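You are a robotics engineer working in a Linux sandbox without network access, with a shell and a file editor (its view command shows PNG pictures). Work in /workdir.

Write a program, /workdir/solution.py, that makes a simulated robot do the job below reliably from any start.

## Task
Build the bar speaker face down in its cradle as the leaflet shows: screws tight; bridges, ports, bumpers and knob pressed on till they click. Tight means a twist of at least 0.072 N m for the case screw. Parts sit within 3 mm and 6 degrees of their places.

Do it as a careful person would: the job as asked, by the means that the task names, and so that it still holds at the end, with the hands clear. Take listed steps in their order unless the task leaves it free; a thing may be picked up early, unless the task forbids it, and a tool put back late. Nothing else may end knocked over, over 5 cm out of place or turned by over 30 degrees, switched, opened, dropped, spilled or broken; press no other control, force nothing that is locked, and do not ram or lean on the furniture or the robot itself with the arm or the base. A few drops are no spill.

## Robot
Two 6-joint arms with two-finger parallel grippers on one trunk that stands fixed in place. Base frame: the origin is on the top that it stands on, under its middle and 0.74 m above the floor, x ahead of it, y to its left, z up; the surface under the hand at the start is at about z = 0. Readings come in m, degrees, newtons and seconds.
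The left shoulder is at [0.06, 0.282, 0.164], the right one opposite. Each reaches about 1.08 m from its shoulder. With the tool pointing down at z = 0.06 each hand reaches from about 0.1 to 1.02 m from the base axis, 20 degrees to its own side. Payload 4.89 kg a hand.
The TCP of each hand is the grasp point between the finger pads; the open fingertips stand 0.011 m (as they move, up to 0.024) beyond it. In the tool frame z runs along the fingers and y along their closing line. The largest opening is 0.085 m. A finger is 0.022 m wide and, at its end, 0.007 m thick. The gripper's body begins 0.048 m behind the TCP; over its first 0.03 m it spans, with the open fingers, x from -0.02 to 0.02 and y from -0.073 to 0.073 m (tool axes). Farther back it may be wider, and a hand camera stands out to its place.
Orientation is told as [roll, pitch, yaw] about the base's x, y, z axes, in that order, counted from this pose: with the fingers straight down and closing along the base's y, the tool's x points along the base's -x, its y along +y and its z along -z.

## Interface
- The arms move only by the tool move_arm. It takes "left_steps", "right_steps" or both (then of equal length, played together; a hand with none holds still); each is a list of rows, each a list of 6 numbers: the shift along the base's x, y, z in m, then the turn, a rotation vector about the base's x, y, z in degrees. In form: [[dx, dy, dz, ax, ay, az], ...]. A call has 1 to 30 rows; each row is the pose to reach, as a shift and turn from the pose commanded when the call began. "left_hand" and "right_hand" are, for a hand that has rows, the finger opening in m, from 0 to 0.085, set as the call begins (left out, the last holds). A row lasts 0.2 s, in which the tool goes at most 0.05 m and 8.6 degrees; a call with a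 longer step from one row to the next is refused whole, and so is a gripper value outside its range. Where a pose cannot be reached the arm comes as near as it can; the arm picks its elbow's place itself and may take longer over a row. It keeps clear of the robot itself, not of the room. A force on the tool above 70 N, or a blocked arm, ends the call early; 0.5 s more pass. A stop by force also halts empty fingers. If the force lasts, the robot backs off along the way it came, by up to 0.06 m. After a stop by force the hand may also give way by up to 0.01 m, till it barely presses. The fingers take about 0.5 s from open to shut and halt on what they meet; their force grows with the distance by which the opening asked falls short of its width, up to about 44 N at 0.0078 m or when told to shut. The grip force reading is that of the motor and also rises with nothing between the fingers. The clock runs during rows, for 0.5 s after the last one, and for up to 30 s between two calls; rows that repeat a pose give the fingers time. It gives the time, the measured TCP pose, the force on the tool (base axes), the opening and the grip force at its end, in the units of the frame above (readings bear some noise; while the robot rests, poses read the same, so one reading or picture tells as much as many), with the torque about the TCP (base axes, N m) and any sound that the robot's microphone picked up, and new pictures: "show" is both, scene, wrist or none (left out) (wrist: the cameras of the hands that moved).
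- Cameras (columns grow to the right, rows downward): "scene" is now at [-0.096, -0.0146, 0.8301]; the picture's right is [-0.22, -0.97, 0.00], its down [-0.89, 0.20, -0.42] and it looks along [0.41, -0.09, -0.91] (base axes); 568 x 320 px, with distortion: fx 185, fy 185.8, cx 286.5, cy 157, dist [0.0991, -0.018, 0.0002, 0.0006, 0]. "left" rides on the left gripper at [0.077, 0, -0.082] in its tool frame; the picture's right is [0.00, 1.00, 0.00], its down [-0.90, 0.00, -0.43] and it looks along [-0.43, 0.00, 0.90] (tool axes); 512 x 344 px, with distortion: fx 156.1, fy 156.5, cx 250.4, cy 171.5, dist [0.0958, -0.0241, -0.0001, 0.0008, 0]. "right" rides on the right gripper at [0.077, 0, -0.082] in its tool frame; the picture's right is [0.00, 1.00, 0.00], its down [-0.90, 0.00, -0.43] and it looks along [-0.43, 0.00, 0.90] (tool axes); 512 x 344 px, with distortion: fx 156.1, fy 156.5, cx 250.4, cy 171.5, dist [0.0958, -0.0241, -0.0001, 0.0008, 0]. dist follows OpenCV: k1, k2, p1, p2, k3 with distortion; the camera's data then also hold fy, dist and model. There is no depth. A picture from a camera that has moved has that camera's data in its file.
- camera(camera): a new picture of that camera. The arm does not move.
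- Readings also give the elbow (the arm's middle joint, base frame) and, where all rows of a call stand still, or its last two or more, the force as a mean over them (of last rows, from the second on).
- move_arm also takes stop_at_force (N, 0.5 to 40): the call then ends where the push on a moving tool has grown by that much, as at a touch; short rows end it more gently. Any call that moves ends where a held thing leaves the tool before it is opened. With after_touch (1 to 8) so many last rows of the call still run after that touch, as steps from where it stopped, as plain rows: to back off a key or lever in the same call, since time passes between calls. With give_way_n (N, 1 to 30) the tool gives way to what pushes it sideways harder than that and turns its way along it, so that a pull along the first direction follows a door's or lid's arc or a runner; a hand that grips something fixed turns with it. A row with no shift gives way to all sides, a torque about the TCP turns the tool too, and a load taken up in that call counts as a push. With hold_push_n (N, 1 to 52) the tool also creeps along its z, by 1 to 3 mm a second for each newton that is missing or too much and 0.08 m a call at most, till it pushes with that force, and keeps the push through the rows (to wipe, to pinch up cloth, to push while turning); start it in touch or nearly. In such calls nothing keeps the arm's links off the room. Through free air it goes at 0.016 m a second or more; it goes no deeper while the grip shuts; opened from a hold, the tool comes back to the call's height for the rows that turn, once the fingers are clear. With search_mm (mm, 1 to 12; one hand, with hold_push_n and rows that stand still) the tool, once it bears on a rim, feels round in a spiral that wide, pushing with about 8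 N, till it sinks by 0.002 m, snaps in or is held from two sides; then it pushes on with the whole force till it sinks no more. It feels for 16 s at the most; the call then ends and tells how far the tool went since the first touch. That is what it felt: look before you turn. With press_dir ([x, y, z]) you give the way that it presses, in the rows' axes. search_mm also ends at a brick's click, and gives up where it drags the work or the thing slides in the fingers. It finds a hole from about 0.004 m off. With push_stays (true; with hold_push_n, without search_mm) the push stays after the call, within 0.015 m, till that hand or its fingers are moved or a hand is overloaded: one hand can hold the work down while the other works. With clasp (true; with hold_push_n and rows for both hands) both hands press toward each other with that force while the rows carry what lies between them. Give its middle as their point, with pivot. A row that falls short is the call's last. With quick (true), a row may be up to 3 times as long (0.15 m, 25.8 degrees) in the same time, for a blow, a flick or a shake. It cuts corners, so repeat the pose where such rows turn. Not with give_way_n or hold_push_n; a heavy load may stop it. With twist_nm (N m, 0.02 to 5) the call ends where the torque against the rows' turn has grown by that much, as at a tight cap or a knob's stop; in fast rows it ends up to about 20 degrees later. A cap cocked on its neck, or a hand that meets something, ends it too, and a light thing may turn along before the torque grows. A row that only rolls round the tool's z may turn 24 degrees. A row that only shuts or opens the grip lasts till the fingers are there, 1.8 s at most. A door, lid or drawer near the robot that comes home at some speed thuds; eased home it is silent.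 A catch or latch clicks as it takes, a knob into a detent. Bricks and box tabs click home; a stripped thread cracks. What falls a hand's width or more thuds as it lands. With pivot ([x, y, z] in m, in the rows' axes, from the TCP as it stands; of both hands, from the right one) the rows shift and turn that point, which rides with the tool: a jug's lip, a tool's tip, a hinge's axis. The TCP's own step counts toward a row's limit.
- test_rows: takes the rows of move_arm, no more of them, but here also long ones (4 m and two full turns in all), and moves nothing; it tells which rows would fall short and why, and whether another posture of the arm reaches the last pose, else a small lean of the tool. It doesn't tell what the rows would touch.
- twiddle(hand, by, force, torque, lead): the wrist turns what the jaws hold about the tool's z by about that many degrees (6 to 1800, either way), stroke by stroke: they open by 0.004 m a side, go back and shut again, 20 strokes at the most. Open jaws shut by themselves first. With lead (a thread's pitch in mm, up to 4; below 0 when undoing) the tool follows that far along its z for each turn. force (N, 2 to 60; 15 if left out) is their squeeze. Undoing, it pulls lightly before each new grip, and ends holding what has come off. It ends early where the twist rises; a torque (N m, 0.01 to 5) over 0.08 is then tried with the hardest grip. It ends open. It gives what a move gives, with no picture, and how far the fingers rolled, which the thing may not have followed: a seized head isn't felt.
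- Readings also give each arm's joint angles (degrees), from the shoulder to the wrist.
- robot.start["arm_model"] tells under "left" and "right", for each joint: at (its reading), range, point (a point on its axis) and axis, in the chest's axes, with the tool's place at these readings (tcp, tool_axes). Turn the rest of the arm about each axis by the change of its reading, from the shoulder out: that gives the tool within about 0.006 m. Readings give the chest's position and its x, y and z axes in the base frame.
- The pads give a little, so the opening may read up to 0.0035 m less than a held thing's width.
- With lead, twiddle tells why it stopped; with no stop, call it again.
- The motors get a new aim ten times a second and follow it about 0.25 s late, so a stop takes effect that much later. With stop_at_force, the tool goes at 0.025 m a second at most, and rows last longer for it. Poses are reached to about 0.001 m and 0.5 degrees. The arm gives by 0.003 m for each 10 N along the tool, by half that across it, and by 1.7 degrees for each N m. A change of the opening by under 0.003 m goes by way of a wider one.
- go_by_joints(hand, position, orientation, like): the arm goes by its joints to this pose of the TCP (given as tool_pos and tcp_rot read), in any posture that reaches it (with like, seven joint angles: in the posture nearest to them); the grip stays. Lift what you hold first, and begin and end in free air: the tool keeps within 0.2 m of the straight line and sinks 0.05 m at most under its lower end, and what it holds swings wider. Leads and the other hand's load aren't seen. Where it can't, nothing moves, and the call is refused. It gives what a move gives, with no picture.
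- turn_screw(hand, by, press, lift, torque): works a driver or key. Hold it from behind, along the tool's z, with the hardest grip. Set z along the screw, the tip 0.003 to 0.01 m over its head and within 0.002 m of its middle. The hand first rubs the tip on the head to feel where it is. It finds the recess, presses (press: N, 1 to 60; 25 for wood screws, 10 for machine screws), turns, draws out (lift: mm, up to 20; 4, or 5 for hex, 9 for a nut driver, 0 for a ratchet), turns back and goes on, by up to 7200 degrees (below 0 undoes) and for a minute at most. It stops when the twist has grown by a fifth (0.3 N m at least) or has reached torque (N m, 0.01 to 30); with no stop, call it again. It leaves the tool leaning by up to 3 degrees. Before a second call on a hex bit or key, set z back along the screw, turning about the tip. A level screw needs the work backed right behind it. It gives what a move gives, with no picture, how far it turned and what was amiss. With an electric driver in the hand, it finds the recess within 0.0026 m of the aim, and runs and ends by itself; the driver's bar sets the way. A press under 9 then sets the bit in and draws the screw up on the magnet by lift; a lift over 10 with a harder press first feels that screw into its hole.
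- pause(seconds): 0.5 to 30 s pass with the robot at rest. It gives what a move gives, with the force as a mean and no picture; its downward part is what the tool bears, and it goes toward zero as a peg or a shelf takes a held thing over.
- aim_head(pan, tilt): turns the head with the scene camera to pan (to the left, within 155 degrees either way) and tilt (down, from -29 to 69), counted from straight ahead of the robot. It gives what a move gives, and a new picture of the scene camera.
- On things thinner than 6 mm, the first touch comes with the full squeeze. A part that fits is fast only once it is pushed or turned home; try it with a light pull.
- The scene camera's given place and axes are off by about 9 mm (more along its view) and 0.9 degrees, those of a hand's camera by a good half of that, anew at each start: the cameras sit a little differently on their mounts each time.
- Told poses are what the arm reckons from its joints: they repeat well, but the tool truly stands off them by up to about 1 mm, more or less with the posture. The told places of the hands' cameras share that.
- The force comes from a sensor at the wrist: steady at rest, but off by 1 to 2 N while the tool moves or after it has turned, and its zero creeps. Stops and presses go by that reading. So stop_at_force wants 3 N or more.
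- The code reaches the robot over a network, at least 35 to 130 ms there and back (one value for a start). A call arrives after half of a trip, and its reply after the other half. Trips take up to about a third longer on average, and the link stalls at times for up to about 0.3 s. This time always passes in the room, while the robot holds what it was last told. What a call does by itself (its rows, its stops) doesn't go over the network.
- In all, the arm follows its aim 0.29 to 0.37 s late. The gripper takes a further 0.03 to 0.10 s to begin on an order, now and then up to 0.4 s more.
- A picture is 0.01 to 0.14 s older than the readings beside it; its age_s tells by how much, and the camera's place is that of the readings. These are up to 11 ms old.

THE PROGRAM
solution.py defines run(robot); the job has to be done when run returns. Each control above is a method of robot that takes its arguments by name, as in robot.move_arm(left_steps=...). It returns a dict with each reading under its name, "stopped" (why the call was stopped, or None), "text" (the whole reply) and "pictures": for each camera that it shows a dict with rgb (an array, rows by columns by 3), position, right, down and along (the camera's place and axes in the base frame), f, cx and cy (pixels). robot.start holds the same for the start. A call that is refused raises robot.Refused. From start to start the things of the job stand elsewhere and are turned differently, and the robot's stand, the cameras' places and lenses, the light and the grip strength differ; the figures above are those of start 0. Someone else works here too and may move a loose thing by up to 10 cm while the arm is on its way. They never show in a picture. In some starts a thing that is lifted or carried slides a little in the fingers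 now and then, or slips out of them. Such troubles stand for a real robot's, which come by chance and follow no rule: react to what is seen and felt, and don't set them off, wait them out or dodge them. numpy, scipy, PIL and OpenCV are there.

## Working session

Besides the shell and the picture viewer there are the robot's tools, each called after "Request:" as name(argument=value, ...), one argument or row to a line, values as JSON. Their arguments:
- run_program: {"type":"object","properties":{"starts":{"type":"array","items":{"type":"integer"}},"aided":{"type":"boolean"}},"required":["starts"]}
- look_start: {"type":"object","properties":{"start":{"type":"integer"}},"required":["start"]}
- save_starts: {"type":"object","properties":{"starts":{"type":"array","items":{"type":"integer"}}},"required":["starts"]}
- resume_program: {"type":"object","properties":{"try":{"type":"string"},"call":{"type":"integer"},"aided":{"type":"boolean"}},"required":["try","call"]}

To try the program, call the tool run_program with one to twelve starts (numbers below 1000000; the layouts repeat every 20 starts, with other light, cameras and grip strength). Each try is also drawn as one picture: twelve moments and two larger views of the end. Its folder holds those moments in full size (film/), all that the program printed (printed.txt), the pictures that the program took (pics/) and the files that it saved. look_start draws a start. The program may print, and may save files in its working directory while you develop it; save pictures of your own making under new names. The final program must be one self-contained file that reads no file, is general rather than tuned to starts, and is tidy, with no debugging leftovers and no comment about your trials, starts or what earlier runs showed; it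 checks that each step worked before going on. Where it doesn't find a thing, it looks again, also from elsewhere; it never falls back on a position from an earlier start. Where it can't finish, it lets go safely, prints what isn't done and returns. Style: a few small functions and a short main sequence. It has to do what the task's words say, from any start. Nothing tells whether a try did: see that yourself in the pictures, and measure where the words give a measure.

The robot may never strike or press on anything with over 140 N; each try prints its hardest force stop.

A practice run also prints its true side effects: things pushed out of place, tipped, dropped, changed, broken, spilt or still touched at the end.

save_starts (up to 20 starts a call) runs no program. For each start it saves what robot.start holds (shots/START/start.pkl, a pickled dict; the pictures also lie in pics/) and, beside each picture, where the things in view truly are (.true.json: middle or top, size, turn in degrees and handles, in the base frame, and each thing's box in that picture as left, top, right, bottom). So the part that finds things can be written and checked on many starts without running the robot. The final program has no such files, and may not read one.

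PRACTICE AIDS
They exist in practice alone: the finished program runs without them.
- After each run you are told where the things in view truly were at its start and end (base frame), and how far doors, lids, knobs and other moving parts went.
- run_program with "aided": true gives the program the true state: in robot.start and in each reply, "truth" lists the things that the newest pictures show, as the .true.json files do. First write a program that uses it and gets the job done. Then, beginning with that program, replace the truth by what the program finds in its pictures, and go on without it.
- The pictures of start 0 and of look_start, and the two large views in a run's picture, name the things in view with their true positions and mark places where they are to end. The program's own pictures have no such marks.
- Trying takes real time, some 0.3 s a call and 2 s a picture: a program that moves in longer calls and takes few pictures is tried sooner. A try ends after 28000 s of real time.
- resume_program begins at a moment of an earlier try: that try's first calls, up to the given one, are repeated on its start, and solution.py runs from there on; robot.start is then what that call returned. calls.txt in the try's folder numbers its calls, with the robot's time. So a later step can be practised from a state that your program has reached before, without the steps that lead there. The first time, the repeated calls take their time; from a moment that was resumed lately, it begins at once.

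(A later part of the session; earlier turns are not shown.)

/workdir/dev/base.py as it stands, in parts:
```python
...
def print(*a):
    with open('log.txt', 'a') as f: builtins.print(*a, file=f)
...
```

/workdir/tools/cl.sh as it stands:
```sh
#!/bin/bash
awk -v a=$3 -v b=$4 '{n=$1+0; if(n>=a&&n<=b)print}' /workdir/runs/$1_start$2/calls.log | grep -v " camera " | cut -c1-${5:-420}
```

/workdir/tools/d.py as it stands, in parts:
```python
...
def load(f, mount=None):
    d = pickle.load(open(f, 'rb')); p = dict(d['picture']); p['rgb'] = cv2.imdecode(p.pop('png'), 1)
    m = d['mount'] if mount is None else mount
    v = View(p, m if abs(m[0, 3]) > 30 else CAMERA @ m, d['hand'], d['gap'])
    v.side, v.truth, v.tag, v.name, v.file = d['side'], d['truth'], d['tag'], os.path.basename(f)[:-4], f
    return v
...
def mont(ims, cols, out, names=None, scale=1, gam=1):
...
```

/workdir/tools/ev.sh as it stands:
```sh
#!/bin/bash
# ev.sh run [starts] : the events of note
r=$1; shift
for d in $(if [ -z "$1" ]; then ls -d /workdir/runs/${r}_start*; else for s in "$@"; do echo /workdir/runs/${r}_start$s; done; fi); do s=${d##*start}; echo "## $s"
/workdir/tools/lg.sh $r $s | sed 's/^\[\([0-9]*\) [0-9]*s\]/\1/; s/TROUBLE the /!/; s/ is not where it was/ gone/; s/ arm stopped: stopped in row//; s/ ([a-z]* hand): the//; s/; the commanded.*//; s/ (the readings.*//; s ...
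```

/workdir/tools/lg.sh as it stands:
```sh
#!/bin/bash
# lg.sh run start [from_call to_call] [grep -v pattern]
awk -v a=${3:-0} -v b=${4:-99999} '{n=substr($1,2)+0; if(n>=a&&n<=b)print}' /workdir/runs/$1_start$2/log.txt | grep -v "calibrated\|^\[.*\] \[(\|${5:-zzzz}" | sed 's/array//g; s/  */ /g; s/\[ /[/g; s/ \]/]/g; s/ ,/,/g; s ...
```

Request:
run_program(
  starts=[130,131,132,133,134,135,136,137,138,139],
  aided=true,
)

```text
start 130: the program ran to its end; ended at 2829 s after 7987 calls; force stops 0; side effects: none; picture: runs/030_start130/film.png
truly, at the start (base frame, m): front housing middle [0.418, 0.013, 0.022], turned -92.0 degrees; steel mesh disc middle [0.211, 0.286, 0.003], turned -96.0 degrees; bar driver middle [0.571, 0.361, 0.012], turned -122.0 degrees; steel mesh disc middle [0.226, 0.528, 0.003], turned -68.0 degrees; bar driver middle [0.131, 0.078, 0.012], turned 51.0 degrees; blue cell pack middle [0.443, 0.227, 0.01], turned -9.0 degrees; sound board middle [0.526, 0.513, 0.024], turned -113.0 degrees; rear shell middle [0.413, -0.285, 0.019], turned 3.0 degrees; driver bridge middle [0.471, 0.351, 0.004], turned -87.0 degrees; driver bridge middle [0.425, 0.318, 0.004], turned -96.0 degrees; case screw middle [0.34, -0.203, 0.01], turned 141.0 degrees; bass port middle [0.323, 0.472, 0.011], turned -74.0 degrees; rubber bumper middle [0.06, 0.314, 0.006], turned -147.0 degrees; bass port middle [0.338, 0.255, 0.011], turned 85.0 degrees; rubber bumper middle [0.279, 0.308, 0.006], turned -150.0 degrees; ribbed knob middle [0.367, 0.352, 0.008], turned 36.0 degrees
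truly, at the end (base frame, m): front housing middle [0.289, 0.019, 0.034], turned -90.0 degrees; rear shell middle [0.29, 0.019, 0.055], turned -90.0 degrees; bass port middle [0.323, 0.472, 0.011], turned -74.0 degrees; rubber bumper middle [0.06, 0.314, 0.006], turned -147.0 degrees; bass port middle [0.338, 0.255, 0.011], turned 85.0 degrees; rubber bumper middle [0.29, 0.141, 0.064], turned -164.0 degrees; ribbed knob middle [0.367, 0.352, 0.008], turned 36.0 degrees; medium coil middle [0.28, -0.875, 0.011], turned -90.0 degrees; large coil middle [0.28, -0.95, 0.014], turned -90.0 degrees
A screw is down and withstands 0.09 N m.
A screw is down and withstands 0.16 N m.
A screw is down and withstands 0.11 N m.
A screw is down and withstands 0.18 N m.
Stopped because the bumper is out of reach. Not done: bumper, port, port, knob.

start 131: the program ran to its end; ended at 1345 s after 5821 calls; force stops 0; side effects: none; picture: runs/030_start131/film.png
truly, at the start (base frame, m): front housing middle [0.448, 0.007, 0.022], turned -91.0 degrees; steel mesh disc middle [0.519, 0.447, 0.003], turned 163.0 degrees; bar driver middle [0.109, 0.189, 0.012], turned 22.0 degrees; steel mesh disc middle [0.46, 0.28, 0.003], turned 101.0 degrees; bar driver middle [0.248, 0.416, 0.012], turned -89.0 degrees; blue cell pack middle [0.34, 0.389, 0.01], turned 73.0 degrees; sound board middle [0.371, 0.294, 0.024], turned 66.0 degrees; rear shell middle [0.318, -0.284, 0.019], turned 1.0 degrees; driver bridge middle [0.109, 0.311, 0.004], turned -151.0 degrees; driver bridge middle [0.552, 0.294, 0.004], turned 116.0 degrees; case screw middle [0.253, -0.2, 0.01], turned 12.0 degrees; bass port middle [0.212, 0.263, 0.011], turned -116.0 degrees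; rubber bumper middle [0.277, 0.268, 0.006], turned -78.0 degrees; bass port middle [0.439, 0.42, 0.011], turned -86.0 degrees; rubber bumper middle [0.252, 0.563, 0.006], turned -4.0 degrees; ribbed knob middle [0.165, 0.549, 0.008], turned -58.0 degrees
truly, at the end (base frame, m): front housing middle [0.291, 0.02, 0.034], turned -90.0 degrees; steel mesh disc middle [0.29, 0.131, 0.018], turned 47.0 degrees; bar driver middle [0.291, -0.092, 0.033], turned 37.0 degrees; bar driver middle [0.291, 0.132, 0.033], turned -154.0 degrees; blue cell pack middle [0.34, 0.389, 0.01], turned 73.0 degrees; sound board middle [0.371, 0.294, 0.024], turned 66.0 degrees; rear shell middle [0.318, -0.284, 0.019], turned 1.0 degrees; driver bridge middle [0.109, 0.311, 0.004], turned -151.0 degrees; driver bridge middle [0.291, 0.132, 0.05], turned 90.0 degrees; case screw middle [0.089, -0.079, 0.01], turned 172.0 degrees; bass port middle [0.212, 0.263, 0.011], turned -116.0 degrees; rubber bumper middle [0.277, 0.268, 0.006], turned -78.0 degrees; bass port middle [0.439, 0.42, 0.011], turned -86.0 degrees; rubber bumper middle [0.252, 0.563, 0.006], turned -4.0 degrees; ribbed knob middle [0.165, 0.549, 0.008], turned -58.0 degrees; medium coil middle [0.28, -0.875, 0.011], turned -90.0 degrees
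Stopped because the bridge is out of reach. Not done: bridge, sound board, cell pack, rear shell, screw, screw, screw, screw, bumper, bumper, port, port, knob.

start 132: the program ran to its end; ended at 1497 s after 925 calls; force stops 0; side effects: none; picture: runs/030_start132/film.png
truly, at the start (base frame, m): front housing middle [0.42, 0.124, 0.022], turned -92.0 degrees; steel mesh disc middle [0.184, 0.355, 0.003], turned 33.0 degrees; bar driver middle [0.668, 0.501, 0.012], turned -57.0 degrees; steel mesh disc middle [0.059, 0.185, 0.003], turned 13.0 degrees; bar driver middle [0.267, 0.444, 0.012], turned -6.0 degrees; blue cell pack middle [0.189, 0.583, 0.01], turned -40.0 degrees; sound board middle [0.302, 0.598, 0.024], turned 107.0 degrees; rear shell middle [0.403, -0.166, 0.019], turned 1.0 degrees; driver bridge middle [0.463, 0.452, 0.004], turned -138.0 degrees; driver bridge middle [0.596, 0.4, 0.004], turned 113.0 degrees; case screw middle [0.244, -0.081, 0.01], turned -153.0 degrees; bass port middle [0.382, 0.34, 0.011], turned 102.0 degrees; rubber bumper middle [0.501, 0.367, 0.006], turned 155.0 degrees; bass port middle [0.35, 0.533, 0.011], turned 71.0 degrees; rubber bumper middle [0.434, 0.64, 0.006], turned -126.0 degrees; ribbed knob middle [0.685, 0.369, 0.008], turned 77.0 degrees
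truly, at the end (base frame, m): front housing middle [0.291, 0.121, 0.034], turned -90.0 degrees; sound board middle [0.291, 0.082, 0.045], turned -90.0 degrees; rear shell middle [0.291, 0.12, 0.055], turned -90.0 degrees; case screw middle [0.326, 0.281, 0.052], turned 52.0 degrees; case screw middle [0.255, -0.039, 0.052], turned 134.0 degrees; bass port middle [0.316, 0.198, 0.055], turned 86.0 degrees; rubber bumper middle [0.292, 0.242, 0.064], turned -136.0 degrees; bass port middle [0.315, 0.042, 0.055], turned 24.0 degrees; rubber bumper middle [0.29, -0.002, 0.064], turned 125.0 degrees; ribbed knob middle [0.279, 0.072, 0.067], turned 8.0 degrees; large coil middle [0.28, -0.85, 0.014], turned -90.0 degrees; medium coil middle [0.28, -0.775, 0.011], turned -90.0 degrees
A screw is down and withstands 0.18 N m.
A screw is down and withstands 0.15 N m.
A screw is down and withstands 0.18 N m.
A screw is down and withstands 0.18 N m.
The speaker is built.

start 133: the program ran to its end; ended at 1448 s after 854 calls; force stops 0; side effects: none; picture: runs/030_start133/film.png
truly, at the start (base frame, m): front housing middle [0.44, -0.03, 0.022], turned -90.0 degrees; steel mesh disc middle [0.378, 0.229, 0.003], turned 87.0 degrees; bar driver middle [0.273, 0.226, 0.012], turned -125.0 degrees; bar driver middle [0.128, 0.276, 0.012], turned -100.0 degrees; blue cell pack middle [0.409, 0.446, 0.01], turned -28.0 degrees; sound board middle [0.387, 0.343, 0.024], turned 158.0 degrees; rear shell middle [0.439, -0.326, 0.019], turned 4.0 degrees; driver bridge middle [0.456, 0.247, 0.004], turned -96.0 degrees; driver bridge middle [0.635, 0.358, 0.004], turned -155.0 degrees; case screw middle [0.352, -0.532, 0.01], turned 173.0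 degrees; bass port middle [0.065, 0.087, 0.011], turned -43.0 degrees; rubber bumper middle [0.576, 0.229, 0.006], turned -107.0 degrees; bass port middle [0.253, 0.371, 0.011], turned 173.0 degrees; rubber bumper middle [0.543, 0.297, 0.006], turned 124.0 degrees; ribbed knob middle [0.65, 0.245, 0.008], turned 180.0 degrees; leaflet middle [0.629, -0.03, 0.133], turned -90.0 degrees
truly, at the end (base frame, m): front housing middle [0.29, -0.029, 0.034], turned -90.0 degrees; sound board middle [0.29, -0.066, 0.045], turned -90.0 degrees; rear shell middle [0.29, -0.029, 0.055], turned -90.0 degrees; case screw middle [0.254, -0.189, 0.052], turned -124.0 degrees; case screw middle [0.325, 0.131, 0.052], turned 174.0 degrees; bass port middle [0.315, -0.107, 0.055], turned 43.0 degrees; rubber bumper middle [0.291, 0.093, 0.064], turned -64.0 degrees; bass port middle [0.316, 0.049, 0.055], turned -166.0 degrees; rubber bumper middle [0.29, -0.151, 0.064], turned 76.0 degrees; ribbed knob middle [0.278, -0.076, 0.067], turned -133.0 degrees; medium coil middle [0.28, -0.925, 0.011], turned -90.0 degrees; large coil middle [0.28, -1.0, 0.014], turned -90.0 degrees
A screw is down and withstands 0.18 N m.
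A screw is down and withstands 0.18 N m.
A screw is down and withstands 0.14 N m.
A screw is down and withstands 0.18 N m.
The speaker is built.

start 134: the program ran to its end; ended at 1467 s after 913 calls; force stops 0; side effects: none; picture: runs/030_start134/film.png
truly, at the start (base frame, m): front housing middle [0.422, 0.15, 0.022], turned -89.0 degrees; steel mesh disc middle [0.122, 0.597, 0.003], turned -164.0 degrees; bar driver middle [0.191, 0.484, 0.012], turned -36.0 degrees; steel mesh disc middle [0.151, 0.171, 0.003], turned 31.0 degrees; bar driver middle [0.25, 0.396, 0.012], turned 2.0 degrees; blue cell pack middle [0.274, 0.521, 0.01], turned -100.0 degrees; sound board middle [0.395, 0.569, 0.024], turned -176.0 degrees; rear shell middle [0.399, -0.193, 0.019], turned 0.0 degrees; driver bridge middle [0.344, 0.382, 0.004], turned 23.0 degrees; driver bridge middle [0.561, 0.399, 0.004], turned 28.0 degrees; case screw middle [0.141, -0.156, 0.01], turned -66.0 degrees; case screw middle [0.196, 0.004, 0.01], turned -171.0 degrees; case screw middle [0.364, -0.385, 0.01], turned 166.0 degrees; bass port middle [0.157, 0.322, 0.011], turned 1.0 degrees; rubber bumper middle [0.51, 0.623, 0.006], turned 38.0 degrees; bass port middle [0.441, 0.463, 0.011], turned -72.0 degrees
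truly, at the end (base frame, m): front housing middle [0.29, 0.12, 0.034], turned -90.0 degrees; sound board middle [0.291, 0.082, 0.045], turned -89.0 degrees; rear shell middle [0.291, 0.12, 0.055], turned -90.0 degrees; case screw middle [0.256, -0.041, 0.052], turned 100.0 degrees; case screw middle [0.325, 0.28, 0.052], turned -161.0 degrees; bass port middle [0.315, 0.198, 0.055], turned -166.0 degrees; rubber bumper middle [0.29, 0.242, 0.064], turned -11.0 degrees; bass port middle [0.316, 0.042, 0.055], turned -96.0 degrees; rubber bumper middle [0.291, -0.002, 0.064], turned -16.0 degrees; ribbed knob middle [0.279, 0.071, 0.067], turned -73.0 degrees; large coil middle [0.28, -0.85, 0.014], turned -90.0 degrees; medium coil middle [0.28, -0.775, 0.011], turned -90.0 degrees
A screw is down and withstands 0.12 N m.
A screw is down and withstands 0.13 N m.
A screw is down and withstands 0.18 N m.
A screw is down and withstands 0.12 N m.
The speaker is built.

start 135: the program ran to its end; ended at 1536 s after 932 calls; force stops 0; side effects: none; picture: runs/030_start135/film.png
truly, at the start (base frame, m): front housing middle [0.447, -0.005, 0.022], turned -89.0 degrees; steel mesh disc middle [0.259, 0.235, 0.003], turned 89.0 degrees; bar driver middle [0.117, 0.304, 0.012], turned -123.0 degrees; steel mesh disc middle [0.22, 0.337, 0.003], turned -30.0 degrees; bar driver middle [0.502, 0.451, 0.012], turned -161.0 degrees; blue cell pack middle [0.333, 0.273, 0.01], turned 97.0 degrees; sound board middle [0.39, 0.46, 0.024], turned 120.0 degrees; rear shell middle [0.37, -0.32, 0.019], turned 0.0 degrees; driver bridge middle [0.176, 0.074, 0.004], turned -118.0 degrees; driver bridge middle [0.477, 0.234, 0.004], turned 172.0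 degrees; case screw middle [0.376, -0.398, 0.01], turned 97.0 degrees; bass port middle [0.388, 0.215, 0.011], turned 7.0 degrees; rubber bumper middle [0.357, 0.378, 0.006], turned -45.0 degrees; bass port middle [0.3, 0.441, 0.011], turned -45.0 degrees; rubber bumper middle [0.426, 0.356, 0.006], turned 138.0 degrees; leaflet middle [0.613, -0.047, 0.133], turned -92.0 degrees
truly, at the end (base frame, m): front housing middle [0.29, -0.031, 0.034], turned -90.0 degrees; sound board middle [0.29, -0.068, 0.045], turned -91.0 degrees; rear shell middle [0.29, -0.031, 0.055], turned -90.0 degrees; case screw middle [0.254, -0.191, 0.052], turned 135.0 degrees; case screw middle [0.326, 0.129, 0.052], turned 126.0 degrees; bass port middle [0.316, 0.047, 0.055], turned 12.0 degrees; rubber bumper middle [0.29, -0.153, 0.064], turned -105.0 degrees; bass port middle [0.315, -0.109, 0.055], turned -75.0 degrees; rubber bumper middle [0.291, 0.091, 0.064], turned 75.0 degrees; ribbed knob middle [0.278, -0.078, 0.067], turned -60.0 degrees; medium coil middle [0.28, -0.925, 0.011], turned -90.0 degrees; large coil middle [0.28, -1.0, 0.014], turned -90.0 degrees
A screw is down and withstands 0.12 N m.
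A screw is down and withstands 0.09 N m.
A screw is down and withstands 0.13 N m.
A screw is down and withstands 0.18 N m.
The speaker is built.

start 136: the program ran to its end; ended at 1561 s after 1016 calls; force stops 0; side effects: none; picture: runs/030_start136/film.png
truly, at the start (base frame, m): front housing middle [0.444, 0.004, 0.022], turned -88.0 degrees; steel mesh disc middle [0.252, 0.521, 0.003], turned 172.0 degrees; bar driver middle [0.288, 0.44, 0.012], turned -1.0 degrees; steel mesh disc middle [-0.004, 0.164, 0.003], turned 10.0 degrees; bar driver middle [0.232, 0.318, 0.012], turned 3.0 degrees; blue cell pack middle [0.433, 0.431, 0.01], turned -67.0 degrees; sound board middle [0.095, 0.141, 0.024], turned 112.0 degrees; rear shell middle [0.399, -0.275, 0.019], turned -1.0 degrees; driver bridge middle [0.612, 0.322, 0.004], turned -39.0 degrees; driver bridge middle [0.499, 0.338, 0.004], turned 13.0 degrees; case screw middle [0.389, -0.512, 0.01], turned 104.0 degrees; bass port middle [0.219, 0.415, 0.011], turned -126.0 degrees; rubber bumper middle [0.155, 0.497, 0.006], turned -17.0 degrees; bass port middle [0.013, 0.296, 0.011], turned -98.0 degrees; rubber bumper middle [0.356, 0.292, 0.006], turned 113.0 degrees; ribbed knob middle [0.43, 0.525, 0.008], turned -101.0 degrees
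truly, at the end (base frame, m): front housing middle [0.291, 0.021, 0.034], turned -90.0 degrees; sound board middle [0.291, -0.018, 0.045], turned -90.0 degrees; rear shell middle [0.291, 0.02, 0.055], turned -90.0 degrees; case screw middle [0.256, -0.14, 0.052], turned -15.0 degrees; case screw middle [0.326, 0.181, 0.052], turned -23.0 degrees; bass port middle [0.316, 0.098, 0.055], turned 21.0 degrees; rubber bumper middle [0.291, 0.142, 0.064], turned 14.0 degrees; bass port middle [0.316, -0.058, 0.055], turned -159.0 degrees; rubber bumper middle [0.291, -0.102, 0.064], turned 66.0 degrees; ribbed knob middle [0.28, -0.028, 0.067], turned 176.0 degrees; medium coil middle [0.28, -0.875, 0.011], turned -90.0 degrees; large coil middle [0.28, -0.95, 0.014], turned -90.0 degrees
A screw is down and withstands 0.12 N m.
A screw is down and withstands 0.11 N m.
A screw is down and withstands 0.18 N m.
A screw is down and withstands 0.10 N m.
The speaker is built.

start 137: the program ran to its end; ended at 2413 s after 1993 calls; force stops 0; side effects: none; picture: runs/030_start137/film.png
truly, at the start (base frame, m): front housing middle [0.443, 0.029, 0.022], turned -92.0 degrees; steel mesh disc middle [0.088, 0.101, 0.003], turned 142.0 degrees; bar driver middle [0.388, 0.267, 0.012], turned -84.0 degrees; bar driver middle [0.417, 0.346, 0.012], turned -180.0 degrees; blue cell pack middle [0.137, 0.299, 0.01], turned 6.0 degrees; sound board middle [0.352, 0.427, 0.024], turned -24.0 degrees; rear shell middle [0.399, -0.277, 0.019], turned -2.0 degrees; driver bridge middle [0.506, 0.275, 0.004], turned 26.0 degrees; driver bridge middle [0.542, 0.401, 0.004], turned 88.0 degrees; case screw middle [0.377, -0.186, 0.01], turned -21.0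 degrees; rubber bumper middle [0.172, 0.142, 0.006], turned -170.0 degrees; bass port middle [0.266, 0.443, 0.011], turned 174.0 degrees; rubber bumper middle [0.633, 0.265, 0.006], turned -2.0 degrees; ribbed knob middle [0.471, 0.453, 0.008], turned -73.0 degrees; leaflet middle [0.621, 0.015, 0.133], turned -92.0 degrees
truly, at the end (base frame, m): front housing middle [0.29, 0.02, 0.034], turned -90.0 degrees; steel mesh disc middle [0.054, 0.062, 0.003], turned 141.0 degrees; bar driver middle [0.388, 0.267, 0.012], turned -84.0 degrees; steel mesh disc middle [0.289, 0.132, 0.018], turned 171.0 degrees; bar driver middle [0.417, 0.346, 0.012], turned -180.0 degrees; blue cell pack middle [0.137, 0.299, 0.01], turned 6.0 degrees; sound board middle [0.352, 0.427, 0.024], turned -24.0 degrees; rear shell middle [0.399, -0.277, 0.019], turned -2.0 degrees; driver bridge middle [0.506, 0.275, 0.004], turned 26.0 degrees; driver bridge middle [0.542, 0.401, 0.004], turned 88.0 degrees; case screw middle [0.167, -0.061, 0.01], turned -88.0 degrees; rubber bumper middle [0.172, 0.142, 0.006], turned -170.0 degrees; bass port middle [0.266, 0.443, 0.011], turned 174.0 degrees; rubber bumper middle [0.633, 0.265, 0.006], turned -2.0 degrees; ribbed knob middle [0.471, 0.453, 0.008], turned -73.0 degrees; medium coil middle [0.28, -0.875, 0.011], turned -90.0 degrees
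Stopped because no mesh disc was found. Not done: mesh disc, driver, driver, bridge, bridge, sound board, cell pack, rear shell, screw, screw, screw, screw, bumper, bumper, port, port, knob.

start 138: the program ran to its end; ended at 1417 s after 932 calls; force stops 0; side effects: none; picture: runs/030_start138/film.png
truly, at the start (base frame, m): front housing middle [0.436, -0.088, 0.022], turned -91.0 degrees; steel mesh disc middle [0.094, 0.149, 0.003], turned 112.0 degrees; bar driver middle [0.15, 0.016, 0.012], turned 10.0 degrees; steel mesh disc middle [0.109, 0.237, 0.003], turned -89.0 degrees; bar driver middle [0.221, 0.417, 0.012], turned -136.0 degrees; blue cell pack middle [0.389, 0.389, 0.01], turned -107.0 degrees; sound board middle [0.41, 0.251, 0.024], turned -72.0 degrees; rear shell middle [0.369, -0.374, 0.019], turned 7.0 degrees; driver bridge middle [0.314, 0.223, 0.004], turned -60.0 degrees; driver bridge middle [0.567, 0.252, 0.004], turned -22.0 degrees; case screw middle [0.194, -0.567, 0.01], turned -18.0 degrees; case screw middle [0.192, -0.275, 0.01], turned -173.0 degrees; case screw middle [0.146, -0.087, 0.01], turned 4.0 degrees; bass port middle [0.141, 0.316, 0.011], turned 124.0 degrees; rubber bumper middle [0.292, 0.301, 0.006], turned 60.0 degrees; bass port middle [0.652, 0.243, 0.011], turned 32.0 degrees
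truly, at the end (base frame, m): front housing middle [0.29, -0.08, 0.034], turned -90.0 degrees; sound board middle [0.289, -0.119, 0.045], turned -90.0 degrees; rear shell middle [0.29, -0.081, 0.055], turned -90.0 degrees; case screw middle [0.254, -0.24, 0.052], turned -169.0 degrees; bass port middle [0.141, 0.316, 0.011], turned 124.0 degrees; rubber bumper middle [0.289, -0.203, 0.064], turned 9.0 degrees; bass port middle [0.652, 0.243, 0.011], turned 32.0 degrees; rubber bumper middle [0.291, 0.041, 0.064], turned 19.0 degrees
A screw is down and withstands 0.12 N m.
A screw is down and withstands 0.12 N m.
A screw is down and withstands 0.13 N m.
A screw is down and withstands 0.15 N m.
Stopped because the right arm finds no way back. Not done: port, port, knob.
The hand is not clear: the right arm finds no way back

start 139: the program ran to its end; ended at 2583 s after 5205 calls; force stops 0; side effects: none; picture: runs/030_start139/film.png
truly, at the start (base frame, m): front housing middle [0.427, 0.061, 0.022], turned -88.0 degrees; steel mesh disc middle [0.424, 0.549, 0.003], turned 151.0 degrees; bar driver middle [0.191, 0.482, 0.012], turned -152.0 degrees; steel mesh disc middle [0.239, 0.374, 0.003], turned 95.0 degrees; bar driver middle [0.123, 0.114, 0.012], turned -93.0 degrees; blue cell pack middle [0.407, 0.292, 0.01], turned -93.0 degrees; sound board middle [0.153, 0.283, 0.024], turned 133.0 degrees; rear shell middle [0.371, -0.296, 0.019], turned 0.0 degrees; driver bridge middle [0.577, 0.359, 0.004], turned 174.0 degrees; driver bridge middle [0.531, 0.424, 0.004], turned 153.0 degrees; case screw middle [0.461, -0.434, 0.01], turned -95.0 degrees; bass port middle [0.504, 0.283, 0.011], turned -140.0 degrees; rubber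 bumper middle [0.045, 0.31, 0.006], turned 49.0 degrees; bass port middle [0.29, 0.44, 0.011], turned -17.0 degrees; rubber bumper middle [0.293, 0.492, 0.006], turned 103.0 degrees; ribbed knob middle [0.414, 0.436, 0.008], turned -151.0 degrees
truly, at the end (base frame, m): front housing middle [0.29, 0.021, 0.034], turned -90.0 degrees; rear shell middle [0.29, 0.021, 0.055], turned -90.0 degrees; case screw middle [0.324, 0.181, 0.052], turned -147.0 degrees; bass port middle [0.504, 0.283, 0.011], turned -140.0 degrees; rubber bumper middle [0.045, 0.31, 0.006], turned 49.0 degrees; bass port middle [0.29, 0.44, 0.011], turned -17.0 degrees; rubber bumper middle [0.289, 0.143, 0.064], turned 21.0 degrees; ribbed knob middle [0.414, 0.436, 0.008], turned -151.0 degrees; medium coil middle [0.28, -0.875, 0.011], turned -90.0 degrees; large coil middle [0.28, -0.95, 0.014], turned -90.0 degrees
A screw is down and withstands 0.12 N m.
A screw is down and withstands 0.15 N m.
A screw is down and withstands 0.11 N m.
A screw is down and withstands 0.14 N m.
Stopped because the bumper is not where it was. Not done: bumper, port, port, knob.
```

```bash
cd /workdir; tools/ev.sh 030 | cut -c1-700
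```

```text
## 130
<mesh> 149 set aside [424. 132.] 0 | 
<driver> 211 MISSED | 232 !driver gone | 248 set aside [424. 132.] 0 | 
<cell> 374 press {} [0.43 -0.11 6.7] 0 | 375 press {'search_mm': 4} [0.73 -0.31 -0.2] 0 | 
<screw> 476 twist [0.11 0.09] | 550 twist [0.13 0.16] | 625 twist [0.12 0.11] | 697 twist [0.18 0.18] | 
<bumper> 717 press {} [0.85 0.93 3.7] 0 | 718 press {'search_mm': 4} [-2.15 -2.17 -0.6] 1 | 725 survey for bumper right 0 | 725 survey for bumper right 12 | 759 survey for bumper left 12 | 1840 !bumper is out of reach | 2864 !bumper is out of reach | 3888 !bumper is out of reach | 4912 !bumper is out of reach | 5936 !bumper is out of reach | 6960 !bumper is out of reach | 7984 !bumper is out of reach | 
## 131
<driver> 193 set aside [424. 204.] 0 | 
<bridge> 261 press {} [0.5 -0.32 0.2] 1 | 268 survey for bridge left 0 | 268 survey for bridge left 12 | 382 !right arm stopped: out of reach | 1288 !bridge is out of reach | 2194 !bridge is out of reach | 3100 !bridge is out of reach | 4006 !bridge is out of reach | 4912 !bridge is out of reach | 5818 !bridge is out of reach | 
## 132
<mesh> 149 set aside [424. 228.] 0 | 255 set aside [424. 228.] 0 | 
<driver> 293 set aside [424. 228.] 0 | 
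<sound> 401 press {} [0.66 0.29 0.2] 0 | 
<cell> 444 set aside [424. 228.] 0 | 
<screw> 562 twist [0.12 0.18] | 651 twist [0.18 0.15] | 719 twist [0.11 0.18] | 789 twist [0.18 0.18] | 
<bumper> 809 press {} [-0.48 -1.01 -0.8] 1 | 832 press {} [-0.44 0.1 0.4] 0 | 
<knob> 900 set aside [424. 228.] 0 | 
## 133
<mesh> 173 set aside [376. 228.] 0 | 
<bridge> 298 !bridge gone | 314 set aside [400. 228.] 0 | 
<screw> 474 twist [0.11 0.18] | 544 twist [0.08 0.18] | 618 twist [0.13 0.14] | 686 twist [0.09 0.18] | 
<bumper> 743 !bumper gone | 759 press {} [0.94 -0.64 5.] 0 | 760 press {'search_mm': 4} [0.14 1.66 0.3] 1 | 
<port> 783 set aside [400. 228.] 0 | 
<knob> 843 press {} [0.68 -0.7 8.1] 0 | 844 press {'search_mm': 4} [-1.52 1.8 -1.] 1 | 
## 134
<mesh> 171 set aside [424. 228.] 0 | 
<driver> 209 set aside [424. 228.] 0 | 247 set aside [424. 228.] 0 | 
<bridge> 307 set aside [424. 228.] 0 | 
<cell> 367 set aside [424. 228.] 0 | 
<screw> 490 twist [0.12 0.12] | 565 twist [0.13 0.13] | 633 twist [0.18 0.18] | 674 p[-0.37 0.87 3.1] | 676 p[0.23 -1.53 -0.1] | 729 twist [0.1 0.12] | 
<bumper> 745 press {} [1.27 -0. 4.] 0 | 746 press {'search_mm': 4} [-2.03 -2. -0.6] 1 | 769 press {} [-0.01 0.88 -0.6] 1 | 
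## 135
<driver> 309 set aside [424. -204.] 0 | 
<rear> 435 MET SOMETHING 54.0 0.1 | 436 MISSED | 448 !rear shell gone | 
<screw> 545 twist [0.08 0.12] | 562 p[-0.84 0.31 -0.1] | 622 twist [0.13 0.09] | 690 twist [0.11 0.13] | 783 twist [0.18 0.18] | 
<bumper> 799 press {} [-0.28 -0.89 -1.71] 1 | 822 press {} [0.03 0.59 -0.8] 1 | 
<port> 867 set aside [400. 228.] 0 | 
<knob> 905 set aside [400. 228.] 0 | 921 press {} [0.24 -0.08 2.] 0 | 922 press {'search_mm': 4} [-0.36 0.22 -2.9] 1 | 
## 136
<mesh> 149 set aside [424. 228.] 0 | 
<driver> 209 set aside [424. 228.] 0 | 
<bridge> 299 press {} [0.45 -0.83 7.] 0 | 300 press {'search_mm': 4} [0.35 -7.53 2.2] 0 | 300 !bridge did not go in | 306 set aside [424. 228.] 0 | 322 press {} [0.55 -0.68 6.8] 0 | 323 press {'search_mm': 4} [0.65 4.12 0.3] 1 | 
<rear> 395 !rear shell gone | 
<screw> 485 twist [0.12 0.12] | 502 p[-0.72 0.55 6.69] | 504 p[-0.02 -1.55 6.69] | 506 p[0.38 1.35 6.59] | 508 p[-1.02 -0.15 0.09] | 561 twist [0.1 0.11] | 634 twist [0.09 0.18] | 747 twist [0.09 0.1] | 
<bumper> 763 set aside [424. 228.] 0 | 779 press {} [0.32 -1.06 0.1] 1 | 802 press {} [0.61 -0.79 3.5] 0 | 803 press {'search_mm': 4} [-0.49 1.41 -1.] 1 | 
<port> 826 set aside [424. 228.] 0 | 848 survey for port left 0 | 848 survey for port left 12 | 909 MET SOMETHING 41.2 0.1 | 910 MISSED | 964 !port gone | 
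<knob> 1006 press {} [0.42 -0.28 -1.9] 1 | 
## 137
<front> 133 pressed 15 5.2 | 139 !front housing does not sit in its place | 139 LOST front housing [443.24 28.09] [289.54 24.71 54.3] 33.6 | 
<mesh> 190 set aside [424. 180.] 0 | 222 MISSED | 234 !mesh disc gone | 234 survey for mesh disc left 0 | 234 survey for mesh disc left 12 | 277 survey for mesh disc right 12 | 367 survey for mesh disc left 7 | 415 survey for mesh disc right 7 | 504 TROUBLE no mesh disc was found | 504 survey for mesh disc right 0 | 504 survey for mesh disc right 12 | 604 survey for mesh disc left 12 | 660 survey for mesh disc right 7 | 750 survey for mesh disc left 7 | 801 TROUBLE no mesh disc was found | 801 survey for mesh disc left 0 | 801 survey for mesh disc left 12 | 853 survey for mesh disc right 12 | 943 survey for mesh disc left 7 | 1012 survey for mesh disc right 7 | 1102 TROUBLE no mesh disc was 
## 138
<driver> 205 set aside [424. 60.] 0 | 
<screw> 384 p[-1.01 -0.1 0.4] | 444 twist [0.1 0.12] | 461 p[-0.62 0.5 6.7] | 463 p[-0.02 -0.7 0.5] | 530 twist [0.11 0.12] | 598 twist [0.09 0.13] | 700 twist [0.18 0.15] | 
<bumper> 742 press {} [0.67 0.39 -1.8] 1 | 
<port> 821 MET SOMETHING 41.6 0.1 | 822 MISSED | 862 !port gone | 872 !right arm finds no way back | 882 !right arm finds no way back | 892 !right arm finds no way back | 902 !right arm finds no way back | 912 !right arm finds no way back | 922 !right arm finds no way back | 
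## 139
<mesh> 171 set aside [424. 180.] 0 | 
<driver> 231 set aside [424. 180.] 0 | 243 !left 9 slip | 243 LOST driver [424.64 180.47] [358.16 47.58 124.7] 28.9 | 
<screw> 496 twist [0.15 0.12] | 571 twist [0.14 0.15] | 643 twist [0.11 0.11] | 715 twist [0.12 0.14] | 
<bumper> 735 set aside [424. 228.] 0 | 757 survey for bumper left 0 | 868 MET SOMETHING 34.1 0.2 | 869 MISSED | 899 !bumper gone | 1211 MET SOMETHING 34.3 0.1 | 1212 MISSED | 1214 !left 6 arm was blocked (arm near the robot's body) | 1214 survey for bumper left 0 | 1214 survey for bumper left 12 | 1675 MET SOMETHING 34.1 0.0 | 1676 MISSED | 1706 !bumper gone | 2318 MET SOMETHING 34.3 0.0 | 2319 MISSED | 2349 !bumper gone | 3209 MET SOMETHING 34.3 0.1 | 3210 MISSED | 3240 !bumper gone | 4180 MET SOMETHING 34.1 0.1 | 4181 MISSED | 4211 !bumper gone | 5171 MET SOMETHING 34.1 0.3 | 5172 MISSED | 5202 !bumper gone | 
```

```bash
cd /workdir; grep -h "] hold " runs/030*/log.txt runs/025*/log.txt | awk '{for(i=1;i<=NF;i++) if($i=="cost" && $(i+1)>27) print}' | cut -c1-100; for s in 130 131 139; do echo $s; grep "test_rows" runs/030_start$s/calls.log | grep -o "row[s]* [0-9, -]*: [a-z' ,]*" | sed 's/rows* [0-9, -]*//' | sort | uniq -c | sort -rn | head -5; done
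```

```text
[234 348s] hold driver [48. 71.] left cost 36.0 [ -18. -106.] False
[380 449s] hold bridge [109. 310.] right cost 49.7 [ 45. -16.] False
[241 282s] hold mesh disc [183. 355.] left cost 29.9 [ 32. -54.] False
[430 545s] hold cell pack [187. 582.] left cost 35.0 [ 32. -19.] False
[886 1436s] hold knob [683. 370.] left cost 35.5 [ 45. 129.] False
[300 437s] hold bridge [520. 311.] left cost 32.8 [  0. -48.] False
[195 284s] hold driver [193. 485.] left cost 28.7 [32.  6.] False
[293 427s] hold bridge [562. 399.] left cost 34.0 [  -0. -107.] False
[295 344s] hold driver [118. 303.] right cost 28.3 [-18.  90.] False
[891 1468s] hold knob [193. 472.] left cost 28.8 [32. -6.] False
[749 1235s] hold bumper [155. 497.] left cost 31.4 [45. 29.] False
[812 1327s] hold port [219. 415.] left cost 28.7 [ 32. -11.] False
[176 244s] hold mesh disc [191. 427.] left cost 31.3 [45.  8.] False
[191 283s] hold driver [222. 416.] left cost 28.7 [32. -5.] False
[815 1397s] hold port [141. 316.] right cost 28.1 [ -0. 167.] True
[217 311s] hold driver [191. 483.] left cost 28.7 [32. -9.] False
[862 1409s] hold bumper [ 44. 309.] left cost 33.3 [  45. -105.] False
[1205 1546s] hold bumper [ 44. 309.] left cost 58.4 [  45. -105.] False
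[1669 1704s] hold bumper [ 44. 309.] left cost 83.5 [  45. -105.] False
[2312 1871s] hold bumper [ 44. 309.] left cost 108.4 [  45. -105.] False
[3203 2083s] hold bumper [ 44. 309.] left cost 133.5 [  45. -105.] False
[4174 2309s] hold bumper [ 44. 309.] left cost 158.4 [  45. -105.] False
[5165 2533s] hold bumper [ 44. 309.] left cost 183.5 [  45. -105.] False
[135 191s] hold mesh disc [214. 387.] left cost 28.7 [ 32. -10.] False
[237 324s] hold driver [219. 397.] left cost 28.7 [ 32. -10.] False
[778 1303s] hold bumper [209. 509.] left cost 28.6 [32. 49.] False
[193 226s] hold mesh disc [174. 334.] right cost 28.8 [-18. 112.] False
[257 329s] hold driver [174. 495.] left cost 29.8 [32.  1.] False
[329 435s] hold bridge [517. 383.] left cost 34.9 [-0. -2.] False
[305 424s] hold sound board [201. 450.] left cost 31.3 [45. 13.] False
[861 1420s] hold port [179. 359.] right cost 29.6 [-18. 113.] False
[1011 1523s] hold port [179. 359.] left cost 31.3 [ 45. -14.] False
130
   5169 : the arm would meet the other arm
   1825 : the arm would meet the robot's body
     26 : joint 
131
   4080 : the arm would meet the other arm
   1318 : the arm would meet the robot's body
     12 : joint 
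139
   2187 : the arm would meet the other arm
   1757 : the arm would meet the robot's body
     26 : joint 
```

```bash
cd /workdir; tools/cl.sh 030 139 860 869 330; tools/cl.sh 030 139 1209 1215 330; echo; tools/cl.sh 030 131 378 383 400; echo; tools/cl.sh 030 138 813 823 300;  tools/cl.sh 030 138 858 872 300; echo; tools/cl.sh 030 136 903 910 300
```

```text
860 1404.4 l  use<approach {'steps': 15} [0.4096,0.4198,0.2002]|[-0.1,0.0,0.1]|F[0.7,-0.9,0.2]|M[0.06,0.12,0.05]|gap0.0853|G0.0
861 1404.4 l test_rows <genexpr><can_follow {'steps': 20} every row is in reach
862 1409.1 l  travel<<genexpr> {'steps': 18, 'hand': 0.07} [0.0293,0.251,0.1252]|[-0.2,45.0,-104.9]|F[-0.5,-2.1,0.2]|mean force: [-1.53,-2.24,0.45]|M[0.21,-0.06,-0.02]|gap0.0699|G0.1
864 1410.6 l  pick_up<bring {'steps': 3} [0.0422,0.2985,0.0723]|[-0.2,45.0,-104.9]|F[-0.4,-1.7,0.8]|M[0.11,-0.03,-0.01]|gap0.0699|G0.0
866 1412.1 l  grip<pick_up {'steps': 2, 'hand': 0.034} [0.0416,0.2969,0.0728]|[-0.3,44.9,-104.7]|F[-3.0,-5.1,1.6]|mean force: [-2.56,-4.33,1.57]|M[0.16,-0.03,0.1]|gap0.0343|G0.9
867 1413.7 l  feel_down<pick_up {'steps': 10, 'stop_at_force': 6} [0.0417,0.2963,0.0622]|[0.3,45.1,-104.5]|F[-0.2,-0.5,-0.3]|M[-0.09,-0.01,0.01]|gap0.0341|G0.0|left hand out of reach,approached as far as the arm can: row 5 (row 5: the arm would meet the robot's body; short by 0.006 m and 0.0 degrees)|stopped in row 5 (left hand)
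868 1415.8 l  feel_down<pick_up {'steps': 18, 'stop_at_force': 4} [0.0413,0.2966,0.0534]|[0.3,45.1,-104.6]|F[0.1,-0.7,-0.6]|M[0.03,0.01,0.04]|gap0.0341|G0.2|stopped in row 7 (left hand): the force on the tool changed by as much as was asked (hand on the robot's body); the commanded pose now lies on the row's line,as far along as
869 1417.0 l  grip<pick_up {'steps': 2, 'hand': 0.034} [0.0414,0.2966,0.0535]|[0.3,45.2,-104.6]|F[0.4,-0.3,-0.3]|mean force: [0.27,-0.16,-0.31]|M[0.05,0.01,0.03]|gap0.0341|G0.1
1209 1549.0 l  grip<pick_up {'steps': 2, 'hand': 0.034} [0.0411,0.2973,0.0733]|[-0.1,44.7,-104.9]|F[-1.7,-3.9,1.4]|mean force: [-1.76,-2.85,1.11]|M[0.05,0.05,0.13]|gap0.0343|G0.6
1210 1550.3 l  feel_down<pick_up {'steps': 10, 'stop_at_force': 6} [0.0413,0.2968,0.0687]|[0.0,44.6,-104.8]|F[-0.5,-2.6,-1.6]|M[-0.02,-0.03,0.03]|gap0.0343|G0.1|stopped in row 4 (left hand): the force on the tool changed by as much as was asked (hand on the robot's body); the commanded pose now lies on the row's line,as far alon
1211 1551.3 l  feel_down<pick_up {'steps': 21, 'stop_at_force': 4} [0.0413,0.2969,0.0689]|[0.0,44.6,-104.7]|F[-0.8,-3.1,-1.0]|M[-0.18,0.0,0.04]|gap0.0343|G0.1|stopped in row 2 (left hand): the force on the tool changed by as much as was asked (hand on the robot's body); the commanded pose now lies on the row's line,as far along 
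1212 1552.5 l  grip<pick_up {'steps': 2, 'hand': 0.034} [0.0416,0.2973,0.0689]|[0.0,44.5,-104.6]|F[-2.2,-5.8,-0.5]|mean force: [-1.72,-4.9,-0.85]|M[-0.18,0.0,0.11]|gap0.0343|G0.8
1213 1552.5 l test_rows <genexpr><can_follow {'steps': 16} every row is in reach
1214 1554.4 l  travel<look_from {'steps': 17, 'hand': 0.085} [0.0652,0.2999,0.1277]|[-0.2,42.0,-91.1]|F[-0.6,0.3,0.2]|M[-0.06,-0.03,-0.03]|gap0.0853|G0.0|stops so far: 1|stopped in row 6 (left hand): the arm was blocked (arm near the robot's body); the commanded pose is now the measured one
1215 1554.4 l test_rows <genexpr><can_follow {'steps': 11} every row is in reach

378 440.8 r test_rows <genexpr><can_follow {'steps': 24} right hand would fall short: row 22,23,24 (row 22: the arm would meet the robot's body; short by 0.021 m and 0.0 degrees; another posture of the arm reaches the last pose)
379 440.8 r test_rows <genexpr><can_follow {'steps': 23} every row is in reach
380 448.7 r  travel<<genexpr> {'steps': 21, 'hand': 0.066} [0.1668,0.2928,0.1251]|[-0.1,44.5,-16.4]|F[1.9,4.4,-9.0]|mean force: [2.08,5.43,-8.72]|M[-0.11,1.08,0.47]|gap0.0668|G0.2
382 449.9 r  pick_up<bring {'steps': 3} [0.1326,0.3035,0.0859]|[0.1,45.1,-16.7]|F[2.2,4.5,-9.3]|M[-0.16,1.15,0.51]|gap0.0668|G0.1|right hand out of reach,approached as far as the arm can: row 2 (row 2: the arm would meet the robot's body; short by 0.02 m and 0.0 degrees)
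383 449.9 r test_rows <genexpr><can_follow {'steps': 20} every row is in reach

813 1385.2 r test_rows <genexpr><can_follow {'steps': 23} right hand would fall short: row 22 (row 22: the arm would meet the robot's body; short by 0.014 m and 0.0 degrees; another posture of the arm reaches the last pose)
814 1385.2 r test_rows <genexpr><can_follow {'steps': 26} every row is in reach
815 1396.9 r  travel<<genexpr> {'steps': 24, 'hand': 0.077} [0.1418,0.3144,0.1247]|[0.1,-0.1,167.4]|F[0.4,0.5,-0.3]|mean force: [0.05,0.82,-0.1]|M[-0.07,0.02,0.02]|gap0.0776|G0.0
817 1398.2 r  pick_up<bring {'steps': 2} [0.1423,0.3153,0.0844]|[0.1,-0.2,167.4]|F[0.0,0.0,0.0]|M[0.01,-0.01,0.03]|gap0.0776|G0.0
819 1399.7 r  grip<pick_up {'steps': 2, 'hand': 0.041} [0.1423,0.3153,0.0844]|[0.1,-0.2,167.3]|F[-0.1,0.2,0.2]|mean force: [0.16,0.22,0.05]|M[-0.03,-0.01,0.03]|gap0.0416|G0.0
820 1402.1 r  feel_down<pick_up {'steps': 9, 'stop_at_force': 6} [0.1416,0.316,0.0534]|[0.1,-0.2,167.3]|F[0.0,-0.1,0.3]|M[0.01,-0.01,0.0]|gap0.0416|G0.0|right hand out of reach,approached as far as the arm can: row 8 (row 8: the arm would meet the robot's body; short by 0.004 m and 0.0 degrees)
821 1403.3 r  feel_down<pick_up {'steps': 8, 'stop_at_force': 4} [0.1416,0.3161,0.0534]|[0.1,-0.2,167.4]|F[0.1,0.0,-0.1]|M[0.0,0.01,-0.02]|gap0.0416|G0.1|right hand out of reach,approached as far as the arm can: row 2 (row 2: the arm would meet the robot's body; short by 0.004 m and 0.0 degrees)
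822 1404.5 r  grip<pick_up {'steps': 2, 'hand': 0.041} [0.1416,0.3161,0.0534]|[0.1,-0.2,167.4]|F[-0.2,0.5,-0.4]|mean force: [0.04,0.02,-0.31]|M[-0.08,-0.04,0.0]|gap0.0416|G0.0
823 1404.5 r test_rows <genexpr><can_follow {'steps': 21} right hand would fall short: row 1,2,10,11,12,13,14,15,16,17,18,19,20,21 (row 1: the arm would meet the other arm; short by 0.007 m and 0.0 degrees; another posture of the arm reaches the last pose)
858 1404.5 r test_rows <genexpr><can_follow {'steps': 20} right hand would fall short: row 1 (row 1: the arm would meet the other arm; short by 0.043 m and 0.0 degrees; another posture of the arm reaches the last pose)
859 1404.5 r test_rows <genexpr><can_follow {'steps': 23} right hand would fall short: row 1 (row 1: the arm would meet the other arm; short by 0.043 m and 0.0 degrees; another posture of the arm reaches the last pose)
860 1404.5 r test_rows <genexpr><can_follow {'steps': 15} right hand would fall short: row 1,2,3,4,5,6,7,8,9,10,11,12,13,14,15 (row 1: the arm would meet the other arm; short by 0.051 m and 0.0 degrees; another posture of the arm reaches the last pose)
861 1404.5 r test_rows <genexpr><can_follow {'steps': 26} right hand would fall short: row 1,2,3 (row 1: the arm would meet the other arm; short by 0.051 m and 0.0 degrees; another posture of the arm reaches the last pose)
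862 1404.5 r test_rows <genexpr><can_follow {'steps': 21} right hand would fall short: row 2 (row 2: the arm would meet the other arm; short by 0.019 m and 0.0 degrees; another posture of the arm reaches the last pose)
863 1404.5 r test_rows <genexpr><can_follow {'steps': 24} right hand would fall short: row 1,2 (row 1: the arm would meet the other arm; short by 0.007 m and 0.0 degrees; another posture of the arm reaches the last pose)
864 1404.5 r test_rows <genexpr><can_follow {'steps': 22} right hand would fall short: row 1 (row 1: the arm would meet the other arm; short by 0.007 m and 0.0 degrees; another posture of the arm reaches the last pose)
865 1404.5 r test_rows <genexpr><can_follow {'steps': 24} right hand would fall short: row 1 (row 1: the arm would meet the other arm; short by 0.043 m and 0.0 degrees; another posture of the arm reaches the last pose)
866 1404.5 r test_rows <genexpr><can_follow {'steps': 22} right hand would fall short: row 1 (row 1: the arm would meet the other arm; short by 0.007 m and 0.0 degrees; another posture of the arm reaches the last pose)
867 1404.5 r test_rows <genexpr><can_follow {'steps': 25} right hand would fall short: row 1 (row 1: the arm would meet the other arm; short by 0.007 m and 0.0 degrees; another posture of the arm reaches the last pose)
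868 1404.5 r test_rows <genexpr><can_follow {'steps': 22} right hand would fall short: row 1 (row 1: the arm would meet the other arm; short by 0.007 m and 0.0 degrees; another posture of the arm reaches the last pose)
869 1404.5 r test_rows <genexpr><can_follow {'steps': 25} right hand would fall short: row 1 (row 1: the arm would meet the other arm; short by 0.007 m and 0.0 degrees; another posture of the arm reaches the last pose)
870 1404.5 r test_rows <genexpr><can_follow {'steps': 16} right hand would fall short: row 1,2,3,4,5 (row 1: the arm would meet the other arm; short by 0.011 m and 0.0 degrees; another posture of the arm reaches the last pose)
871 1404.5 r test_rows <genexpr><can_follow {'steps': 28} right hand would fall short: row 1,2,3,4 (row 1: the arm would meet the other arm; short by 0.011 m and 0.0 degrees; another posture of the arm reaches the last pose)
872 1404.5 r test_rows <genexpr><can_follow {'steps': 24} right hand would fall short: row 2 (row 2: the arm would meet the other arm; short by 0.019 m and 0.0 degrees; another posture of the arm reaches the last pose)

903 1433.6 r  travel<<genexpr> {'steps': 22, 'hand': 0.077} [0.0133,0.2944,0.1246]|[-0.1,-0.1,90.3]|F[-1.8,-1.0,1.2]|mean force: [-2.18,-0.1,1.56]|M[0.14,-0.24,-0.01]|gap0.0773|G0.0
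905 1434.8 r  pick_up<bring {'steps': 2} [0.0135,0.2946,0.0845]|[0.0,-0.1,90.3]|F[-2.0,0.0,1.9]|M[0.0,-0.26,0.0]|gap0.0773|G0.1
907 1436.3 r  grip<pick_up {'steps': 2, 'hand': 0.041} [0.0135,0.2946,0.0845]|[-0.1,-0.1,90.3]|F[-1.2,-0.2,1.8]|mean force: [-1.48,-0.26,1.75]|M[0.03,-0.15,0.0]|gap0.0412|G0.0
908 1437.8 r  feel_down<pick_up {'steps': 9, 'stop_at_force': 6} [0.0133,0.295,0.0718]|[-0.1,-0.1,90.3]|F[-0.5,0.0,0.4]|M[0.0,-0.07,0.0]|gap0.0412|G0.0|right hand out of reach,approached as far as the arm can: row 4 (row 4: the arm would meet the other arm; short by 0.006 m and 0.0 degrees)
909 1438.9 r  feel_down<pick_up {'steps': 17, 'stop_at_force': 4} [0.0134,0.295,0.0719]|[-0.1,-0.1,90.3]|F[0.2,0.1,-0.1]|M[-0.01,0.03,0.0]|gap0.0412|G0.1|right hand out of reach,approached as far as the arm can: row 2 (row 2: the arm would meet the other arm; short by 0.003 m and 0.0 degrees)
910 1440.0 r  grip<pick_up {'steps': 2, 'hand': 0.041} [0.0134,0.295,0.0719]|[-0.1,-0.1,90.3]|F[0.5,0.1,-0.1]|mean force: [0.33,0.09,-0.14]|M[-0.02,0.06,0.0]|gap0.0412|G0.0
```

```bash
cd /workdir/tools; cat sh.py; ls ../runs/030_start139/v08[0-9]*.pkl | xargs -n1 basename | tr '\n' ' '; python - <<'EOF'
from d import *
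import pickle
vs = [load(f) for f in sorted(glob.glob('/workdir/runs/030_start139/v0[78][0-9]*.pkl')) if 757 < int(f[-8:-4]) < 900]
mont([v.rgb[::-1, ::-1] for v in vs[:9]], 3, 'a', [v.name + v.side + str(v.hand[:3,3].round()) for v in vs[:9]], gam=0.7)
s = pickle.load(open('/workdir/shots/0/start.pkl', 'rb'))
print(s['arm_model']['left'])
EOF
```

```text
"""sh.py run_start from to name [scale] : the pictures between two calls, with the truth of one thing"""
import sys
from d import *
r,a,b,name=sys.argv[1:5]
vs=[load(f) for f in sorted(glob.glob('/workdir/runs/%s/v*.pkl'%r)) if int(a)<=int(f[-8:-4])<=int(b)]
last=None
for v in vs:
    o=[(np.round(np.array(t['centre'])*1000).astype(int).tolist(),t['tilt']) for t in v.truth if name in t['name']]
    if o!=last: print(v.name,v.tag,o)
    last=o
vs=vs[:12]
mont([v.rgb for v in vs],3,'a',[v.name for v in vs],scale=float(sys.argv[5]) if len(sys.argv)>5 else 0.7)
v0863.pkl v0865.pkl v0872.pkl v0875.pkl v0878.pkl v0881.pkl v0884.pkl v0887.pkl v0890.pkl v0893.pkl v0896.pkl v0899.pkl {'at': [0.05, -0.1, 0.0, 96.01, 95.89, 89.99, 0.02], 'range': [[-170.0, 170.0], [-95.0, 112.0], [0.0, 0.0], [2.0, 164.0], [-66.0, 273.0], [-170.0, 170.0], [-175.0, 175.0]], 'point': [[0.06, 0.42, 0.0], [0.0599, 0.282, 0.0], [0.0599, 0.282, 0.0], [0.0592, 0.413, 0.425], [0.4492, 0.4127, 0.3847], [0.449, 0.2857, 0.3847], [0.549, 0.2856, 0.2846]], 'axis': [[0.0, 0.0, -1.0], [0.0009, 1.0, 0.0], [0.0, 0.0, 0.0], [0.0009, 1.0, 0.0], [-0.0009, -1.0, 0.0], [1.0, -0.0009, -0.0003], [0.0003, 0.0002, 1.0]], 'slides': [False, False, False, False, False, False, False], 'tcp': [0.549, 0.2855, 0.1426], 'tool_axes': [[-1.0, 0.0005, 0.0003], [0.0005, 1.0, -0.0002], [-0.0003, -0.0002, -1.0]]}
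```

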